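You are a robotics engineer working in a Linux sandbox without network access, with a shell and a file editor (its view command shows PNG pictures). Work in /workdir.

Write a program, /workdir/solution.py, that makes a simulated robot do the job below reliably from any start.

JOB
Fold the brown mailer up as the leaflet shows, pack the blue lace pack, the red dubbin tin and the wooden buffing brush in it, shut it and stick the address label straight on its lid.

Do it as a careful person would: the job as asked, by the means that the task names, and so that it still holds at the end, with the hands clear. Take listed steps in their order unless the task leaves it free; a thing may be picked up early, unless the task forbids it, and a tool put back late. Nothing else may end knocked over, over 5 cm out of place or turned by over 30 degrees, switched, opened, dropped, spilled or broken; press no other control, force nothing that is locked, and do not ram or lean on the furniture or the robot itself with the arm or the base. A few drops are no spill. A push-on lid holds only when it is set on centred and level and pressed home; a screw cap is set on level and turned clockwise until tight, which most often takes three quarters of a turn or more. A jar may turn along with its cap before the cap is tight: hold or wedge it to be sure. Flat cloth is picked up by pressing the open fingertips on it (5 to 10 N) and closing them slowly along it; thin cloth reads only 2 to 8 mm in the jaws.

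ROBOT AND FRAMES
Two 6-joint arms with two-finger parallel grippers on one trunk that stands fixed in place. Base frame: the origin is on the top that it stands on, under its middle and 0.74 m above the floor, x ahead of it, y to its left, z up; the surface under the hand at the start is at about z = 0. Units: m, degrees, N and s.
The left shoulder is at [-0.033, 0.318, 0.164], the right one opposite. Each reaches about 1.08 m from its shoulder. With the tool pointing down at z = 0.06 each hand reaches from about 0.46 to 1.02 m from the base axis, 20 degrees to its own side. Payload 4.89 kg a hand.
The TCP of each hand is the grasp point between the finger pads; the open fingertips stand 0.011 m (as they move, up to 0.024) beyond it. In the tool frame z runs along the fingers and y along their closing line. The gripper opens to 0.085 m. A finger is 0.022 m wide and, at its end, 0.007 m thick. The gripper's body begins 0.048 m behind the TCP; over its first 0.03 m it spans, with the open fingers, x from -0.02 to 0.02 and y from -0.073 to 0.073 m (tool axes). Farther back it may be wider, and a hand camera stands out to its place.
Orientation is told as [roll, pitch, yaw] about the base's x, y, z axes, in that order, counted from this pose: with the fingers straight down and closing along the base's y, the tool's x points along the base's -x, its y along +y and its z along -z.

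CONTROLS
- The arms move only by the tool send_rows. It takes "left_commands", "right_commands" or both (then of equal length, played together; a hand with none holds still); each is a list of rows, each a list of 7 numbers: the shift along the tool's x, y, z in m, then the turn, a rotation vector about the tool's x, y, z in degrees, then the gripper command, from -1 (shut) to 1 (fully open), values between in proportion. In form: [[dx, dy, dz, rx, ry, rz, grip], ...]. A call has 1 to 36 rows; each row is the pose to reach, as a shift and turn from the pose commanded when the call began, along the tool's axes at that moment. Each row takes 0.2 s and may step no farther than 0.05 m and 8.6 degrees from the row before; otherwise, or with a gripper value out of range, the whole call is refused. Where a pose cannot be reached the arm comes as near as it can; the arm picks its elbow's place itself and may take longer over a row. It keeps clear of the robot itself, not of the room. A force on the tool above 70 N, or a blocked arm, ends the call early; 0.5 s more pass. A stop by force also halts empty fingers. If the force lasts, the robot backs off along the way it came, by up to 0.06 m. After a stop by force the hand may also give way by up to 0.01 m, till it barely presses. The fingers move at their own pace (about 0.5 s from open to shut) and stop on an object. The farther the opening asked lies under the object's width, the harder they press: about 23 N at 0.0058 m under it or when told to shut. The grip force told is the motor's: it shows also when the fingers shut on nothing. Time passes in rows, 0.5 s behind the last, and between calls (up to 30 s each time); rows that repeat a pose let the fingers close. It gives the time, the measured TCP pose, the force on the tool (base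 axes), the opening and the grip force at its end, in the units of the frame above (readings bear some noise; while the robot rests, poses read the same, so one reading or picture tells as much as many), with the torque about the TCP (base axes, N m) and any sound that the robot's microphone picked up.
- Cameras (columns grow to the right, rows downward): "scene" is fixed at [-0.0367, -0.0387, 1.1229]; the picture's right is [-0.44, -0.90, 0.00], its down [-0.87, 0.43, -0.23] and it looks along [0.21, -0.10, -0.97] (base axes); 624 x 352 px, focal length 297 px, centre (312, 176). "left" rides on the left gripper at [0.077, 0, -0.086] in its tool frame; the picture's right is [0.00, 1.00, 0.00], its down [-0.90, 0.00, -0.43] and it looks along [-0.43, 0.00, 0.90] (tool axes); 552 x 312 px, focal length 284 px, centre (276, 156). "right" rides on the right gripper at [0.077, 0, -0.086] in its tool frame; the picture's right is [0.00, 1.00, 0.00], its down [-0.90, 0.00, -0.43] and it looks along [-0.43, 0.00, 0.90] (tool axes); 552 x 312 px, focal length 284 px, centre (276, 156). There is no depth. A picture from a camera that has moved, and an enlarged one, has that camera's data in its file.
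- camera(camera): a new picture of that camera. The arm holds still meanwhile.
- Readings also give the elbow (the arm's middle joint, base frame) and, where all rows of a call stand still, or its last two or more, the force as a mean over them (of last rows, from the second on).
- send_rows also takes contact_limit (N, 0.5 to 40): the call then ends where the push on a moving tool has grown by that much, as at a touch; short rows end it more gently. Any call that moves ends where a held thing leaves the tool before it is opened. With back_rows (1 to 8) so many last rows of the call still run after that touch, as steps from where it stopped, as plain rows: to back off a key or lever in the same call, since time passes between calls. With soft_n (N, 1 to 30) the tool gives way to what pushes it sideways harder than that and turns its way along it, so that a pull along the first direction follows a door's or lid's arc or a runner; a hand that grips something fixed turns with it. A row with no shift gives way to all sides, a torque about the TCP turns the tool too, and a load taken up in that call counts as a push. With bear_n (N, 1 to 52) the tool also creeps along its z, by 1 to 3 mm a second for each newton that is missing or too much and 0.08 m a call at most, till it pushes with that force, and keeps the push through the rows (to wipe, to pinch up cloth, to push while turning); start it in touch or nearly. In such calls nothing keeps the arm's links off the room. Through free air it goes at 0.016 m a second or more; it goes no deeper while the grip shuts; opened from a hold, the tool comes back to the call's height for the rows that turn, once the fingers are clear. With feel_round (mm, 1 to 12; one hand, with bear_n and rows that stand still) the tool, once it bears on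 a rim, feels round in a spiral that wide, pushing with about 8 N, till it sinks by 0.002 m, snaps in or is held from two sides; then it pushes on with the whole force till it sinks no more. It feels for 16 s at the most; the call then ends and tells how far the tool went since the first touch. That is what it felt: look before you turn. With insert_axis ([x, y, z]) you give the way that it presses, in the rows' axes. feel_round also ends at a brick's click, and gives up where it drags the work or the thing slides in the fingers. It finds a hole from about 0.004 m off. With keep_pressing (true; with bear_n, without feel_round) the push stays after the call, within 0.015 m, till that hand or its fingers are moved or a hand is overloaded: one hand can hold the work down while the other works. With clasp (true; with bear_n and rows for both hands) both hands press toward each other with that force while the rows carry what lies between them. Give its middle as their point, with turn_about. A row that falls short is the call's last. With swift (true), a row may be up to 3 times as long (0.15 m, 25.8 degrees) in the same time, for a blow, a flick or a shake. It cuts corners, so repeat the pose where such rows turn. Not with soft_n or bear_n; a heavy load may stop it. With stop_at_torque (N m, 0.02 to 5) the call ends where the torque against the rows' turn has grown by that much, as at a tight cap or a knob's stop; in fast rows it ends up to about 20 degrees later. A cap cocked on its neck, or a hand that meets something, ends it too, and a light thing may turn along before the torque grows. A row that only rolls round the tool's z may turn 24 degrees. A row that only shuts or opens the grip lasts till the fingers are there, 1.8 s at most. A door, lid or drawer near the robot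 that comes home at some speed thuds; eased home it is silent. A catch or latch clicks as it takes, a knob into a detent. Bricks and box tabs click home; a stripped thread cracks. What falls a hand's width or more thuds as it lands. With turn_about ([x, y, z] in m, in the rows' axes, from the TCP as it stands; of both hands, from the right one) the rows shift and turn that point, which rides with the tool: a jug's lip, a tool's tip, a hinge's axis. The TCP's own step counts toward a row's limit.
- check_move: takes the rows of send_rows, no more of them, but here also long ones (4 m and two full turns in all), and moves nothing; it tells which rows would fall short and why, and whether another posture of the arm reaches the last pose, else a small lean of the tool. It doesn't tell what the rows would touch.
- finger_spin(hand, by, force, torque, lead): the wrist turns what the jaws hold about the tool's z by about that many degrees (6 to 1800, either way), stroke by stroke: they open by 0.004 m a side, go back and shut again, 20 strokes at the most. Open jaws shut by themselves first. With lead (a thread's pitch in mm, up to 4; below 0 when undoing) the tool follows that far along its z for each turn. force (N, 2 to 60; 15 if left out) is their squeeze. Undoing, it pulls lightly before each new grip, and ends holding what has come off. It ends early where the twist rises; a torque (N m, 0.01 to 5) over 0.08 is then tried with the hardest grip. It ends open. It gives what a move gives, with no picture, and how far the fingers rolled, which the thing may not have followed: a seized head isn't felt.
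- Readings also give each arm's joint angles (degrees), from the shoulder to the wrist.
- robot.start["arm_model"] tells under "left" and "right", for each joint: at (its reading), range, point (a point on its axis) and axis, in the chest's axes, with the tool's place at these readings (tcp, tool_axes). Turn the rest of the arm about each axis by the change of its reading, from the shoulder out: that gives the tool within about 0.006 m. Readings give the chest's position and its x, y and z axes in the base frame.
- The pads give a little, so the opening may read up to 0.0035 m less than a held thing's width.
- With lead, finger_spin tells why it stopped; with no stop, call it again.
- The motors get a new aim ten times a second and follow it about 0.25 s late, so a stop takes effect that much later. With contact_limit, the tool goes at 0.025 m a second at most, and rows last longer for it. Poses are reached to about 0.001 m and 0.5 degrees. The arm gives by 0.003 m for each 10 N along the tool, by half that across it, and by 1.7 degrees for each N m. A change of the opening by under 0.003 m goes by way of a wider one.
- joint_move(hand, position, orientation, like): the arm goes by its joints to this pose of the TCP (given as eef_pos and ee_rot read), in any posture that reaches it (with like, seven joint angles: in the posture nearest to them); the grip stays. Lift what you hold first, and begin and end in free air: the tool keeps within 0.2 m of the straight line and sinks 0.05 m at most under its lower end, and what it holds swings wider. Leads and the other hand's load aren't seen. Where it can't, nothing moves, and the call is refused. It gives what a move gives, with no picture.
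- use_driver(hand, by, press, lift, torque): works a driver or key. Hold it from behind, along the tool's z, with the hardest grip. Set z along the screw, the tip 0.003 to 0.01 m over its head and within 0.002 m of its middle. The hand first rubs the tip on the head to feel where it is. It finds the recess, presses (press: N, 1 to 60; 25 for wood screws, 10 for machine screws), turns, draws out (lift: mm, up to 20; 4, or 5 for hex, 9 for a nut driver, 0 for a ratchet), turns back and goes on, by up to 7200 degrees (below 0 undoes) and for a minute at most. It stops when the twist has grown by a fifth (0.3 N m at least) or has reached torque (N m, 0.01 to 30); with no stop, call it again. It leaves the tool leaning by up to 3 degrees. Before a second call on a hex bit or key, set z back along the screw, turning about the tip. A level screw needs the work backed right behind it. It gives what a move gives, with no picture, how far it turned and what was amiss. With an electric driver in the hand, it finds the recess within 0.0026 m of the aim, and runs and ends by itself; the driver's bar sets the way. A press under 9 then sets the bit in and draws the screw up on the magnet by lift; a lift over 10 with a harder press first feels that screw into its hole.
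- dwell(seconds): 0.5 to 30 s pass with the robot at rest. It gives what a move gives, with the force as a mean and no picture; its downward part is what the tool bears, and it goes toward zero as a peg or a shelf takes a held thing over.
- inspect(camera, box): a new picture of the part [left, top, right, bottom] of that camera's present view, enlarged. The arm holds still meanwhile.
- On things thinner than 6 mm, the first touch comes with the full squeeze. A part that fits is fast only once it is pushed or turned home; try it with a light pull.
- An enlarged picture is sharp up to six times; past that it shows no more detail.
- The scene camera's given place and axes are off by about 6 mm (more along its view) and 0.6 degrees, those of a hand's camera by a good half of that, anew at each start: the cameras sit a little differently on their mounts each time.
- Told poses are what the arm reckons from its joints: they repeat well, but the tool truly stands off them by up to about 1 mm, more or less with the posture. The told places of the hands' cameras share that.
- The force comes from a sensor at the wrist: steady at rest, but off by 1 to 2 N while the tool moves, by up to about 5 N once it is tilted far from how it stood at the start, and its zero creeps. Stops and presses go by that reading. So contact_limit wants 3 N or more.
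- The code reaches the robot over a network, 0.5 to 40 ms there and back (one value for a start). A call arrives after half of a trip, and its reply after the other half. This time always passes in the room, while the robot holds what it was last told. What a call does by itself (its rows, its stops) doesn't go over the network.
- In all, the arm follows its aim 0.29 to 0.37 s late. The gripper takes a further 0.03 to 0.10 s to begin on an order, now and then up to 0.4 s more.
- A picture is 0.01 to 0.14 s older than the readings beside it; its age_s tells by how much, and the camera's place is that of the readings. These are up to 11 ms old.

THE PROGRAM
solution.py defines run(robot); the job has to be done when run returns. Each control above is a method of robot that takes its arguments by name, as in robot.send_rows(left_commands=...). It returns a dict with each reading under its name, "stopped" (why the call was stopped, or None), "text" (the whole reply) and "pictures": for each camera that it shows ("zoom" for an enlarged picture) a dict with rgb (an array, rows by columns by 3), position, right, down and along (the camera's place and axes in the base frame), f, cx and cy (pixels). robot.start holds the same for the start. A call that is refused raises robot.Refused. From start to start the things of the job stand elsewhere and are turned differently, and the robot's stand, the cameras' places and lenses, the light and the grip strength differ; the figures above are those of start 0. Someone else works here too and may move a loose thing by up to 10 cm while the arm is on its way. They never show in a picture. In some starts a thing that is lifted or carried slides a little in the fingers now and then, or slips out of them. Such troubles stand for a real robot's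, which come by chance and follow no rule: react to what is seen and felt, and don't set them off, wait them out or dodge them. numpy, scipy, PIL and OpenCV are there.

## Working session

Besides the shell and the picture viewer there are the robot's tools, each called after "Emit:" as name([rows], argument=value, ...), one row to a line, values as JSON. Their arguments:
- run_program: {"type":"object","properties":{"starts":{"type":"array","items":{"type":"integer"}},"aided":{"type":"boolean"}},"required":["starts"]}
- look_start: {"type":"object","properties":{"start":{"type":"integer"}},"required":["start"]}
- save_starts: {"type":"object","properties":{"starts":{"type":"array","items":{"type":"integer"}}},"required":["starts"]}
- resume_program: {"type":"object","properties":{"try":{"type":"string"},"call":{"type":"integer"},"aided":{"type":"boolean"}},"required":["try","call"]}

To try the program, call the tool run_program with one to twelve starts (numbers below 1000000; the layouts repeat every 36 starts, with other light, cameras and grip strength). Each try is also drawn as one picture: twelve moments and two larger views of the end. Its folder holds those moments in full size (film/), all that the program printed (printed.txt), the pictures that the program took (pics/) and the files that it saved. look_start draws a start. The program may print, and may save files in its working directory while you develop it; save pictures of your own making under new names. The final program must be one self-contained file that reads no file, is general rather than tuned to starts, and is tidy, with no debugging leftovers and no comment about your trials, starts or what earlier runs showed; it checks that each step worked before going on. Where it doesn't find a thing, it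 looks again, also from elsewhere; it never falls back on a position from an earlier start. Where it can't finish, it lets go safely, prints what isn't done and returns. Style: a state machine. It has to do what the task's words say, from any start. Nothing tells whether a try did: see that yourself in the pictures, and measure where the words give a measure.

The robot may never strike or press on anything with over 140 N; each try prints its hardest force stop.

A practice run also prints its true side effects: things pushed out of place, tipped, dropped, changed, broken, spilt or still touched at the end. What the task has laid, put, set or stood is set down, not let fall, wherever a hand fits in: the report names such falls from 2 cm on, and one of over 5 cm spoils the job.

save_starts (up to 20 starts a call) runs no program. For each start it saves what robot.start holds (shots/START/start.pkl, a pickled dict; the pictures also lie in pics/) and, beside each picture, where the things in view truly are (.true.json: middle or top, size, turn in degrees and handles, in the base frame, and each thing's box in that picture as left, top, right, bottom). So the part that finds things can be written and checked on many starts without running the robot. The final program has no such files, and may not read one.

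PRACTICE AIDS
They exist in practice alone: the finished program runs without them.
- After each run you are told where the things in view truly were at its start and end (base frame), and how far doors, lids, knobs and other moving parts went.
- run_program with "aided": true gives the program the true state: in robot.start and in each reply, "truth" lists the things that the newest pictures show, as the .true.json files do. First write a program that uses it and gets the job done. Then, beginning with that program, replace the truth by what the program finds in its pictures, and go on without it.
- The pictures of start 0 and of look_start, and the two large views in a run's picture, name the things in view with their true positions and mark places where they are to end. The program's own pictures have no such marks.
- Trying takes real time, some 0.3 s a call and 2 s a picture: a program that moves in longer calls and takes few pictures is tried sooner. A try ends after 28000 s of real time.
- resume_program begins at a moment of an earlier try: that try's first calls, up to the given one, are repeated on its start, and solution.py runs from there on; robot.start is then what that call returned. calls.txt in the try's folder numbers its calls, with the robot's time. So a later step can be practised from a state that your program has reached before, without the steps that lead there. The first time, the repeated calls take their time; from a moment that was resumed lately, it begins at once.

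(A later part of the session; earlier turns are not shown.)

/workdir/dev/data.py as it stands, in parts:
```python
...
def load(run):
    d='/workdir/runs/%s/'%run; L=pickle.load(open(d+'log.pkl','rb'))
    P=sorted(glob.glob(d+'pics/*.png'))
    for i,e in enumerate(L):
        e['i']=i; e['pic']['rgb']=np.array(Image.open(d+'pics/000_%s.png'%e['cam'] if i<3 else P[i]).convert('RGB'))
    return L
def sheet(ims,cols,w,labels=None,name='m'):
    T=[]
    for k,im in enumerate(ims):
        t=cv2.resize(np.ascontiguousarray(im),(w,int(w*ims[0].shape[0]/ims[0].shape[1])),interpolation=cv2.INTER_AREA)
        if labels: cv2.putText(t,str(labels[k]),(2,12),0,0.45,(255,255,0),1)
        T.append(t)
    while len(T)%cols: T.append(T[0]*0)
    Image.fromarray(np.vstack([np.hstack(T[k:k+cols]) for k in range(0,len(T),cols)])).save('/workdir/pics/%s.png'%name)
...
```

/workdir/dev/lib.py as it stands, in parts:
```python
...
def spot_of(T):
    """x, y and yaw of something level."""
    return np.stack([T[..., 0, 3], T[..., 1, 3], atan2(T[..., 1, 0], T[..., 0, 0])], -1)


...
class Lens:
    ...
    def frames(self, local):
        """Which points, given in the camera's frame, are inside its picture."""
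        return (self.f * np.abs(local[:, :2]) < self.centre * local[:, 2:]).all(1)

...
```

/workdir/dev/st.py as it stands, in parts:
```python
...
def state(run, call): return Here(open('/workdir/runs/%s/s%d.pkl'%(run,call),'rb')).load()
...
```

```bash
cd /workdir; tail -8 runs/085_start171/trace.txt | cut -c1-220; cat dev/st.py; cd dev; python - <<'E'
import pickle
from lib import *
from data import *
import inspect
print(inspect.getsource(load)); print(inspect.getsource(sheet))
E
grep -n "^def \|^class \|^[A-Z_]* =" ../src/f_sight.py; sed -n '/^def goods_figure/,/^FIGURES/p;/^def locate/,/^class Fit/p' ../src/f_sight.py
```

```text
#314 t616 stow r !!Trouble: what the hand held has slipped out [deliver/arrive/travel/try_travel/follow] p0 c0
#315 t619 recover p0 c0
#315 t619 verify !!Trouble: the step 'pack' did not work [] 777,-899,-54 t170 p17 c6
#347 t666 recover p0 c0
#347 t666 plan @457,398,-48 p2 c9
#350 t669 pick l !!Lost: the dubbin tin is nowhere to be seen [find_thing/find] p23 c9
#399 t781 recover p0 c0
#399 t781 finish l p0 c0
"""state(run, call): the pickled job state"""
import pickle, lib
class Here(pickle.Unpickler):
    def find_class(s, m, n): return getattr(lib,n) if hasattr(lib,n) and not m.startswith(('numpy', 'builtins')) else super().find_class(m, n)
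def state(run, call): return Here(open('/workdir/runs/%s/s%d.pkl'%(run,call),'rb')).load()
from lib import *
def view_from(S, e):
    """A View for a logged picture."""
    arms={h:arm_shape(h,joints(h,e['aim'][h],12),e['gap'][h])[1] for h in HANDS}; kept={h:BESIDE_LENS|(h!=e['cam']) for h in HANDS}
    return View(S['lenses'][e['cam']],e['pic'],np.vstack([MAST_BALLS]+[arms[h][kept[h]] for h in HANDS]),np.concatenate([MAST_RADII]+[ARM_RADII[kept[h]] for h in HANDS]))
def load(run):
    d='/workdir/runs/%s/'%run; L=pickle.load(open(d+'log.pkl','rb'))
    P=sorted(glob.glob(d+'pics/*.png'))
    for i,e in enumerate(L):
        e['i']=i; e['pic']['rgb']=np.array(Image.open(d+'pics/000_%s.png'%e['cam'] if i<3 else P[i]).convert('RGB'))
    return L

def sheet(ims,cols,w,labels=None,name='m'):
    T=[]
    for k,im in enumerate(ims):
        t=cv2.resize(np.ascontiguousarray(im),(w,int(w*ims[0].shape[0]/ims[0].shape[1])),interpolation=cv2.INTER_AREA)
        if labels: cv2.putText(t,str(labels[k]),(2,12),0,0.45,(255,255,0),1)
        T.append(t)
    while len(T)%cols: T.append(T[0]*0)
    Image.fromarray(np.vstack([np.hstack(T[k:k+cols]) for k in range(0,len(T),cols)])).save('/workdir/pics/%s.png'%name)

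7:def camera_pose(picture):
12:def hidden(eye, points, balls, radii):
21:def ramp(value, none, full):
25:COLOURS = {
39:class Lens:
63:class View:
124:def sample(image, pixels):
128:def slab(outline, low, high):
134:def oblong(width, length):
138:def dots(xs, ys, z):
142:class Figure:
157:class MailerFigure(Figure):
186:def slab_figure(colour, outline, low, high, border=8.0, period=180.0):
194:def goods_figure(name, level):
202:FIGURES = {
213:FEEDER_BODY = Figure("dark", slab(np.add(oblong(120, 110), (0, 40)), 0, FEEDER_TOP), FIGURES["feeder"].marks, None)
214:STUCK_LABEL = slab_figure("pale", oblong(*LABEL), LABEL_AT[2], LABEL_AT[2], 5)
215:ROUGH = np.array([10.0, 10.0, 6.0])  # how far off a spot may be before it is fitted
218:def mosaic(views, votes, corner, step, size):
224:def colour_votes(views, colour):
228:def table_extent(views):
241:def clutter(views, table, known):
254:def locate(figure, views, low, high):
277:TAPS = np.arange(-14, 15)
280:def find_edges(view, image, faces, reach):
306:class Fit:
def goods_figure(name, level):
    width, length, height = GOODS[name]
    if name == "dubbin tin":
        return slab_figure("red", [width / 2 * heading(a)[:2] for a in range(0, 360, 12)], level, level + height, period=1)
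    colour, bare = ("blue", 0) if name == "lace pack" else ("orange", 8)
    return slab_figure(colour, oblong(width, length), level + bare, level + height)


FIGURES = {
def locate(figure, views, low, high):
    """The few spots between two corners at which a figure's marks agree best with the views, and how well (up to 1)."""
    points = np.vstack([figure.marks, figure.blanks])
    weights = np.concatenate([np.full(len(each), s / len(each)) for each, s in ((figure.marks, 1), (figure.blanks, -1))])
    step = 5 if norm(points[:, :2]).max() < 120 else 10
    reach = int(norm(points[:, :2]).max() / step) + 1
    cells = np.int32((np.subtract(high, low)) / step) + 1
    levels, level_of = np.unique(np.round(points[:, 2] / 6) * 6, return_inverse=True)
    votes = colour_votes(views, figure.colour)
    maps = [cv2.blur(mosaic(views, votes, (*(np.array(low) - reach * step), z), step, cells + 2 * reach)[0], (2, 2))
            for z in levels]
    best, yaws = np.full(cells, -np.inf, np.float32), np.zeros(cells)
    for yaw in np.arange(0, figure.period, min(150 / reach, 8)):
        places = np.minimum(np.int32(np.round((points @ rot(Z, yaw).T)[:, :2] / step + 0.5)) + reach, 2 * reach)
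        score = np.zeros(cells, np.float32)
        for (i, j), level, weight in zip(places, level_of, weights):
            cv2.scaleAdd(maps[level][i:i + cells[0], j:j + cells[1]], weight / 2, score, score)
        yaws[score > best], best = yaw, np.maximum(best, score)
    peaks = np.argwhere(best == ndimage.maximum_filter(best, 5))
    peaks = peaks[np.argsort(-best[tuple(peaks.T)])[:4]]
    return [(np.append(low + step * peak, yaws[tuple(peak)]), best[tuple(peak)]) for peak in peaks]


TAPS = np.arange(-14, 15)


def find_edges(view, image, faces, reach):
    """Looks across a figure's outline for the edge of its colour, up to `reach` away. Returns the outline's points
    in view (their numbers, places in the camera's frame, normals) and the edge's offsets in pixels, or NaN."""
    pixels, local = view.pixels(np.vstack(faces))
    ahead = view.pixels(np.vstack([np.roll(face, -1, 0) for face in faces]))[0] - pixels
    behind = pixels - view.pixels(np.vstack([np.roll(face, 1, 0) for face in faces]))[0]
    normals = ahead[:, ::-1] * (1, -1) / (norm(ahead)[:, None] + 1e-9)
    sides = sample(view.silhouette(faces), pixels[:, None] + normals[:, None] * np.array([-3, -1.6, 1.6, 3])[:, None])
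    outward = np.round(sides) @ (1, 1, -1, -1) / 2
    straight = (ahead * behind).sum(1) > 0.8 * norm(ahead) * norm(behind)
    rows = np.flatnonzero((np.abs(outward) == 1) & straight & (local[:, 2] > 30) & (norm(ahead) > 0.7))
    normals, stride = normals[rows] * outward[rows, None], np.maximum(reach * view.f / local[rows, 2] / 10, 0.6)
    if not len(rows):
        return rows, local[rows], normals, stride
    across = pixels[rows, None] + (stride[:, None] * normals)[:, None] * TAPS[:, None]
    profile, seen = sample(image, across), sample(view.open, across) == 1
    contrast = ndimage.correlate1d(profile, np.array([1, 1, 1, 1, 0, -1, -1, -1, -1]) / 4, mode="nearest")
    contrast *= ndimage.minimum_filter1d(seen, 7, mode="constant")
    peak = (contrast - 0.012 * np.abs(TAPS)).argmax(1)
    slope = np.maximum(-np.diff(profile), 0) ** 2 * (np.abs(TAPS[1:] - 0.5 - TAPS[peak, None]) < 3)
    offsets = stride * (slope @ (TAPS[1:] - 0.5)) / (slope.sum(1) + 1e-9)
    offsets[contrast[np.arange(len(rows)), peak] < 0.33] = np.nan
    kept = seen[:, np.abs(TAPS) <= 4].all(1)
    return rows[kept], local[rows[kept]], normals[kept], offsets[kept]


class Fit:
```

```bash
cd /workdir/dev; python - <<'E'
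from lib import *
from data import *
from st import *
L=load('085_start171'); S=state('085_start171',347)
print(spot_of(S['room'].frames['dubbin tin']),S['room'].frames['dubbin tin'][2,3], L[-1]['true']['red dubbin tin'])
E=[e for e in L if e['call']>315]
print([(e['call'],e['cam'][0]) for e in E])
E=[e for e in E if e['cam']!='scene'][:16]
sheet([e['pic']['rgb'] for e in E],4,380,[(e['call'],e['cam'][0]) for e in E])
E
```

```text
[-155.5  274.   115.2] 0.0 {'name': 'red dubbin tin', 'centre': [0.309, -0.78, 0.013], 'size': [0.053, 0.053, 0.018], 'yaw': -102.0, 'tilt': 170, 'foot_top_z': [-0.001, 0.028]}
[(316, 's'), (317, 'r'), (319, 'r'), (321, 'r'), (323, 'r'), (325, 'r'), (327, 'r'), (329, 'r'), (331, 'r'), (333, 'r'), (335, 'r'), (337, 'l'), (339, 'l'), (341, 'l'), (343, 'l'), (345, 'l'), (347, 'l'), (348, 's'), (350, 'l'), (353, 's'), (354, 'l'), (356, 'l'), (358, 'l'), (360, 'l'), (362, 'l'), (366, 'l'), (368, 'l'), (370, 'l'), (372, 'l'), (374, 'l'), (376, 'r'), (378, 'l'), (380, 'r'), (382, 'l'), (385, 'r'), (387, 'l'), (389, 'l'), (391, 'r'), (393, 'r'), (395, 'r'), (397, 'r'), (399, 'r')]
```

View /workdir/pics/m.png

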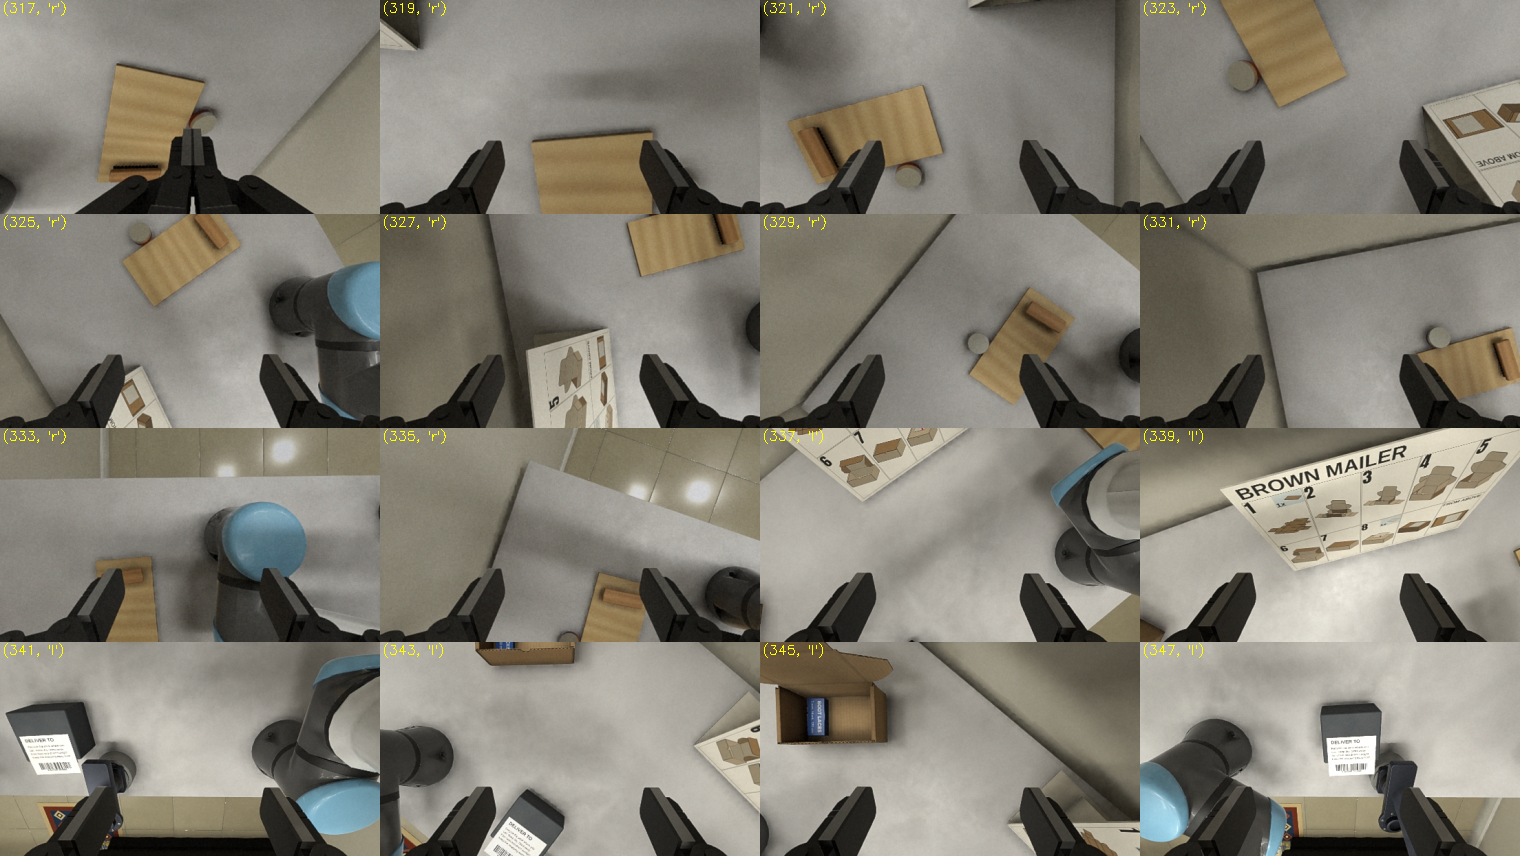

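```bash
cd /workdir; sed -n '/^class Room/,/^def label_steps/p' src/d_plan.py; sed -n '/^COLOURS/,/^class Lens/p;/^class Figure/,/^def goods_figure/p' src/f_sight.py
```

```text
class Room:
    """What is known of the things on the table."""

    def __init__(self):
        self.mailer = None
        self.folds, self.angles = {}, {}  # what the steps so far have done, and the creases' angles as last seen
        self.frames, self.blocks = {}, {}  # of the other things, by name
        self.table = np.zeros((2, 2))  # its lowest and highest x and y
        self.walls = np.zeros((2, 2))  # the same for the space that the arms may use
        self.tight = TIGHT  # it grows where the robot won't go as near as that, and shrinks where nothing else fits
        self.shunned = []  # (a step's name, a spot where it has failed, the cost of trying there again)
        self.headroom = 0.0  # the hands keep above this while the table is not known

    def put(self, name, spot):
        """Notes where a thing is."""
        if name == "mailer":
            self.mailer = lying(*spot[:3])
            return
        self.frames[name] = lying(*spot, self.level_at(spot) if name in GOODS else FEEDER_TOP * (name == "label"))
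        self.blocks[name] = BLOCKS[name].moved(self.frames[name])
        if name == "feeder":
            self.put("label", spot)

    def level_at(self, spot):
        """The height of what a loose thing lies on here: the mailer's floor, the board or the table."""
        for frame, half, level in ((self.mailer, (95, 59), CARD), (self.frames["board"], (70, 135), BOARD_TOP)):
            if (np.abs(apply(inv(frame), (*spot[:2], 0))[:2]) < half).all():
                return level
        return 0.0

    def card(self, as_seen=False):
        """The mailer's blocks: with room for its lid's sway, or else just as it was seen."""
        if self.mailer is None:
            return []
        if as_seen:
            return mailer_boxes(self.mailer, [{**self.folds, **self.angles}], (0,))
        strays = {name: angle for name, angle in self.angles.items() if abs(angle - self.folds.get(name, 0)) > 12}
        return mailer_boxes(self.mailer, [self.folds, {**self.folds, **strays}])

    def arm_gap(self, balls, ignore=()):
        """An arm's distance from itself, the walls, the table and all that stands on it but the mailer."""
        boxes = MAST + [box for name, box in self.blocks.items() if name not in ignore]
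        gaps = np.minimum(box_distance(boxes, balls), inside(self.walls, balls))
        heights = balls[..., LINKS, 2]
        gaps[..., LINKS] = np.minimum(gaps[..., LINKS], np.minimum(heights, CEILING - heights))
        if self.headroom:
            gaps[..., WRIST_ON] = np.minimum(gaps[..., WRIST_ON], balls[..., WRIST_ON, 2] - self.headroom)
        return np.nan_to_num(np.minimum(own_gap(balls), (gaps - ARM_RADII)[..., MOVING].min(-1)), nan=-np.inf)

    def travel_gap(self, hand, q, gap, other, boxes, load=None):
        """The clearance of an arm on its way, with a load (balls in the tool's frame, radius)."""
        T, balls = arm_shape(hand, q, gap)
        moving, radii = balls[..., MOVING, :], ARM_RADII[MOVING]
        clear = np.minimum(np.minimum(self.arm_gap(balls), arms_gap(balls, other)), outreach(q) - 45)
        clear = np.minimum(clear, np.minimum(box_gap(boxes, moving, radii), (moving[..., 2] - radii).min(-1)))
        if load is not None:
            held, radii = np.float32(apply(T, load[0])), np.full(len(load[0]), load[1])
            boxes = boxes + MAST + list(self.blocks.values())
            for each in (box_gap(boxes, held, radii), ball_gap(held, radii, other, ARM_RADII),
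                         ball_gap(held, radii, balls[..., :19, :], ARM_RADII[:19]), (held[..., 2] - radii).min(-1),
                         inside(self.table, held).min(-1)):
                clear = np.minimum(clear, each)
        return clear

    def on_table(self, frames, points, margin):
        return (inside(self.table, apply(frames, points)) > margin).all(-1)

    def off_table(self, frames, points, margin):
        return (inside(self.table, apply(frames, points)) < -margin).all(-1)

    def steady(self, frames, rim):
        return self.on_table(frames, rim.mean(0)[None], 45)

    def mailer_gap(self, frames, rim, held=False):
        """For the mailer at each of these frames: its clearance, and how much of
        it lies flat in the slit under the robot's feet."""
        points = np.float32(apply(frames, rim))
        x, y, raised = points[..., 0], points[..., 1], rim[:, 2] > 2 * CARD
        feet = np.minimum(np.hypot(x - SHOULDER[0], np.abs(y) + SHOULDER[1]) - ARM_FOOT, np.hypot(x, y) - MAST_FOOT)
        gap = box_distance(self.blocks.values(), points).min(-1)
        gap = np.minimum(np.where(gap > 0, gap + 5, -10), inside(self.walls, points).min(-1))
        if raised.any():
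            gap = np.minimum(gap, np.minimum(feet[..., raised], box_distance(MAST[1:], points[..., raised, :]) - 1).min(-1))
        borne = self.on_table(frames, np.zeros((1, 3)), 15) & (held | self.steady(frames, rim))
        return np.where(borne, gap, -np.inf), (feet <= 5).mean(-1)

    def swings_freely(self, hand, frames, rim):
        """Whether an arm's shoulder can swing past the mailer, at each of these frames."""
        tall = apply(frames, rim[rim[:, 2] > 95])[..., :2]
        return (norm(tall - FEET[hand]) > SHOULDER_SWEEP + self.tight).all(-1)

    def rests(self):
        """Each arm's balls in those of its resting postures for which there is room."""
        shapes = {hand: arm_shape(hand, RESTS, OPEN)[1] for hand in HANDS}
        fits = {hand: self.arm_gap(shapes[hand]) > TIGHT for hand in HANDS}
        return {hand: shapes[hand][fits[hand]][:1 if fits[hand][:10].all() else None] for hand in HANDS}

    def leeway(self, hand, balls):
        """For each row of an arm's shapes: its clearance from the other arm, where that rests best."""
        clear = np.full(len(balls), -np.inf)
        for rest in self.rests[OTHER[hand]]:
            rows = clear < ROOMY
            clear[rows] = np.maximum(clear[rows], arms_gap(balls[rows], rest).min(1))
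        return clear


def stroke_balls(room, hand, frames, keys, boxes=(), ignore=(), slack=0.0):
    """An arm's balls along keys, given in each of these frames, and its least clearance.
    The blocks `boxes`, given in the same frame as the keys, count for all but the gripper."""
    balls = np.zeros((len(frames), len(keys), len(ARM), 3), np.float32)
    clear = np.full(len(frames), -np.inf)
    if not len(frames):
        return balls, clear
    q = joints(hand, frames[:, None] @ np.array([T for T, _ in keys]), slack)
    reached = np.isfinite(q).all((1, 2)) & (np.abs(np.diff(q, axis=1)) < 100).all((1, 2))
    if reached.any():
        balls[reached] = shape = arm_shape(hand, q[reached], np.array([gap for _, gap in keys]))[1]
        local = apply(np.float32(inv(frames[reached]))[:, None], shape[..., LINKS, :])
        clear[reached] = np.minimum(room.arm_gap(shape, ignore), box_gap(boxes, local, ARM_RADII[LINKS])).min(1)
    return balls, clear


def thinned(keys):
    """The keys that differ enough from the one before to be worth checking."""
    kept = keys[:1]
    for T, gap in keys[1:]:
        if norm(apply(T, [(0, 0, 0), (80, 0, -HAND)]) - apply(kept[-1][0], [(0, 0, 0), (80, 0, -HAND)])).max() > 35:
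            kept.append((T, gap))
    return kept + keys[-1:]


def cramp(clear, least):
    """The cost of a small clearance, in mm of dragging."""
    return np.where(clear >= least, np.interp(clear, (0, 18, ROOMY), (600, 144, 0)), np.inf)


class Way:
    """A step with the hands chosen for it and their strokes."""

    def __init__(self, step, hand, work, helps):
        self.step, self.hand, self.helper, self.work, self.helps = step, hand, OTHER[hand], work, helps
        self.legs, self.begun, self.taken = work.legs, False, None  # taken: the legs by which the hand got its load


def rate_work(room, step, hand, work, frames, least):
    """The working arm's balls and its clearance, for the mailer at each frame."""
    balls, clear = stroke_balls(room, hand, frames, thinned(work.keys()), step.before)
    fits = np.flatnonzero(clear >= least)
    clear[fits[np.isnan(joints(hand, frames[fits, None] @ np.array([T for T, _ in work.keys()]))).any((1, 2))]] = -np.inf
    for (leg, k), boxes in step.moments.items():
        fits = clear >= least
        clear[fits] = np.minimum(clear[fits], stroke_balls(room, hand, frames[fits], [work.legs[leg][k]], boxes)[1])
    fits = clear >= least
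    if work.fetch:
        fetching = stroke_balls(room, hand, np.eye(4)[None], work.fetch.keys())[0]
        local = apply(inv(frames[fits])[:, None], fetching[..., WRIST_ON, :])
        clear[fits] = np.minimum(clear[fits], box_gap(step.before, local, ARM_RADII[WRIST_ON]).min(1))
    if not step.helps:
        clear[fits] = np.minimum(clear[fits], room.leeway(hand, balls[fits]))
    return balls, clear


def rate_step(room, steps, frames, least, limit=np.inf):
    """For the mailer at each frame: the cost of the best way among these steps, and that way."""
    best, ways = np.zeros(len(frames)) + limit, [None] * len(frames)
    for step in steps:
        gaps, buried = zip(*(room.mailer_gap(frames, rim) for rim in step.rims))
        place_cost = step.cost + cramp(np.min(gaps, 0), least) / 2 + 1500 * np.max(buried, 0)
        for name, spot, cost in room.shunned:
            place_cost += cost * (name == step.name) * (spot_distance(spot_of(frames), spot) < 20)
        for hand in HANDS:
            place_cost[~room.swings_freely(hand, frames, step.rims[-1])] += 100 if step.helps else np.inf
        for hand in HANDS:
            works = [work for work in step.work if hand in work.hands]
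            index = np.flatnonzero((place_cost < best) & bool(works))
            floor, holds = place_cost[index], {}
            for job, (strokes, during) in step.helps.items():
                boxes = step.boxes_in(during)
                holds[job] = [stroke_balls(room, OTHER[hand], frames[index], thinned(stroke.keys()[:-2]), boxes)
                              for stroke in strokes]
                for stroke, (_, clear) in zip(strokes, holds[job]):
                    clear[~room.on_table(frames[index], stroke.bears, 20)] = -np.inf
                floor = floor + cramp(np.max([clear for _, clear in holds[job]], 0), least)
            for work in works:
                suited = room.on_table(frames[index], work.bears, 8) & room.off_table(frames[index], work.voids, 32)
                rows = np.flatnonzero((floor + work.cost < best[index]) & suited)
                if not len(rows):
                    continue
                balls, clear = rate_work(room, step, hand, work, frames[index[rows]], least)
                cost, picks = place_cost[index[rows]] + work.cost + cramp(clear, least), {}
                for job, (strokes, during) in step.helps.items():
                    alive = np.flatnonzero(cost < best[index[rows]])
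                    near = stroke_balls(room, hand, frames[index[rows[alive]]], thinned(work.keys(during)))[0] \
                        if during else balls[alive]
                    costs = np.full((len(strokes), len(rows)), np.inf)
                    for k, (held, clear) in enumerate(holds[job]):
                        held, clear = held[rows[alive]], clear[rows[alive]]
                        fits = cramp(clear, least) + strokes[k].cost < costs[:, alive].min(0)
                        for working, moment in ((near, -1), (near if during else near[:, [0, -1]], 0)):
                            clear[fits] = np.minimum(clear[fits], arms_gap(working[fits], held[fits, moment, None]).min(1))
                            fits &= clear >= least
                        costs[k, alive[fits]] = cramp(clear[fits], least) + strokes[k].cost
                    cost, picks[job] = cost + costs.min(0), [strokes[k] for k in costs.argmin(0)]
                for k in np.flatnonzero(cost < best[index[rows]]):
                    best[index[rows[k]]] = cost[k]
                    ways[index[rows[k]]] = Way(step, hand, work, {job: picks[job][k] for job in picks})
    return np.where([way is None for way in ways], np.inf, best), ways


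def rate_fetch(room, hand, stroke, ignore):
    """The cost of a stroke, given in the base frame, on a thing that stays where it is."""
    balls, clear = stroke_balls(room, hand, np.eye(4)[None], stroke.keys(), ignore=ignore)
    return cramp(np.minimum(clear, room.leeway(hand, balls)), room.tight)[0] + stroke.cost


def folding_steps(room, folds):
    """The steps that may come next on the way from the blank to the open box."""
    if "front wall" not in folds:
        return front_wall_steps(folds)
    if "back wall" not in folds:
        return lid_lifting_steps(folds)
    if folds["back wall"] < 60:
        return back_wall_steps(folds, (room.angles if "back wall" in room.folds else folds)["back wall"])
    return [step for side in SIDES if f"{side} inner wall" not in folds
            for step in (side_steps if f"{side} front ear" in folds else ear_steps)(folds, side)]


def packing_steps(room, folds):
    """The step that packs the next of the goods."""
    for name in GOODS:
        if name not in folds:
            picks = [stroke.changed(room.frames[name]) for stroke in goods_picks(name)]
            fetches = [min(((pick, hand, rate_fetch(room, hand, pick, ("board", name))) for pick in picks),
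                           key=lambda fetch: fetch[2]) for hand in HANDS]
            return [Step("pack", folds, [goods_placing(name).after(*fetch) for fetch in fetches], {END: {name: True}})]
    return []


def label_steps(room, folds):
COLOURS = {
    "brown": lambda view, red, yellow, warmth: ramp(warmth, 3, 26) * ramp(view.logs[..., 2], 548, 535),
    "pale": lambda view, red, yellow, warmth: ramp(warmth, 24, 1),
    "orange": lambda view, red, yellow, warmth: ramp(red - 0.2 * yellow, 8, 19) * ramp(red, 50, 38),
    "red": lambda view, red, yellow, warmth: ramp(red - 0.6 * yellow, 8, 45),
    "blue": lambda view, red, yellow, warmth: ramp(warmth, -3, -40),
    "cream": lambda view, red, yellow, warmth: ramp(yellow, 0, 5),
    "grey": lambda view, red, yellow, warmth: ramp(np.hypot(cv2.blur(red, (5, 5)) / 2, cv2.blur(yellow, (5, 5))), 4.5, 1.5),
    "vivid": lambda view, red, yellow, warmth: ramp(np.hypot(red, yellow), 10, 25),
    "dark": lambda view, red, yellow, warmth: ramp(view.shade(), 25, 70) * ramp(np.hypot(red, yellow), 32, 20),
    "light": lambda view, red, yellow, warmth: ramp(view.shade(), 85, 5),
}


class Lens:
class Figure:
    """The look of a rigid thing: faces whose outline parts its colour from the rest, and marks and
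    blanks where that colour is and where it isn't. Its state is its spot."""

    def __init__(self, colour, faces, marks, blanks, period=360.0, edge_colour=None):
        self.colour, self.edge_colour, self.period = colour, edge_colour or colour, period
        self.outlines = [along_outline(face, 6) for face in faces]
        self.marks, self.blanks = marks, blanks
        self.least_share = 0.36 if edge_colour else 0.55

    def faces(self, state):
        frame = lying(*state)
        return [apply(frame, outline) for outline in self.outlines]


class MailerFigure(Figure):
    """The mailer with its creases at these angles. Its state is its spot and the angles
    of the creases that are off the table and not locked by the folds made so far."""

    def __init__(self, angles, folds):
        self.angles, self.loose, poses = angles, {}, panel_poses(angles)
        locked = [f"{side} {name}" for side in SIDES if f"{side} inner wall" in folds for name in SIDE_PANELS]
        for name, (parent, _, _) in PANELS.items():
            if (name in angles or parent in self.loose) and name not in locked:
                self.loose[name] = 14 if name in angles and name != "lid" else 10
        if "lid" in folds:
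            self.loose = {"front wall": 4, "back wall": 2, "lid": 6}
        marks = [apply(T, 0.85 * along_outline(PANELS[name][2], 45) + 0.15 * PANELS[name][2].mean(0))
                 for name, T in poses.items()]
        around = dots(range(-300, 301, 25), range(-175, 351, 25), 0)
        off = box_distance(mailer_boxes(np.eye(4), [angles]), around)
        super().__init__("brown", [outline for _, _, outline in PANELS.values()], np.vstack(marks),
                         around[(off > 14) & (off < 40)])
        self.skins = [(1,) if T[2, 2] == 1 else (1, -1) for T in poses.values()]

    def angles_at(self, state):
        return {**self.angles, **dict(zip(self.loose, state[3:]))}

    def faces(self, state):
        frame, poses = lying(*state[:3]), panel_poses(self.angles_at(state))
        return [apply(frame @ T, outline + skin * CARD / 2 * Z)
                for T, outline, skins in zip(poses.values(), self.outlines, self.skins) for skin in skins]


def slab_figure(colour, outline, low, high, border=8.0, period=180.0):
    faces = slab(outline, low, high)[:1 if low == high else None]
    rim = along_outline(faces[0], 2 * border)
    inside, outside = (rim * (*(1 + s * border / np.max(outline, 0)), 1) for s in (-0.8, 1.5))
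    return Figure(colour, faces, inside, outside, period)


@functools.cache
def goods_figure(name, level):
```

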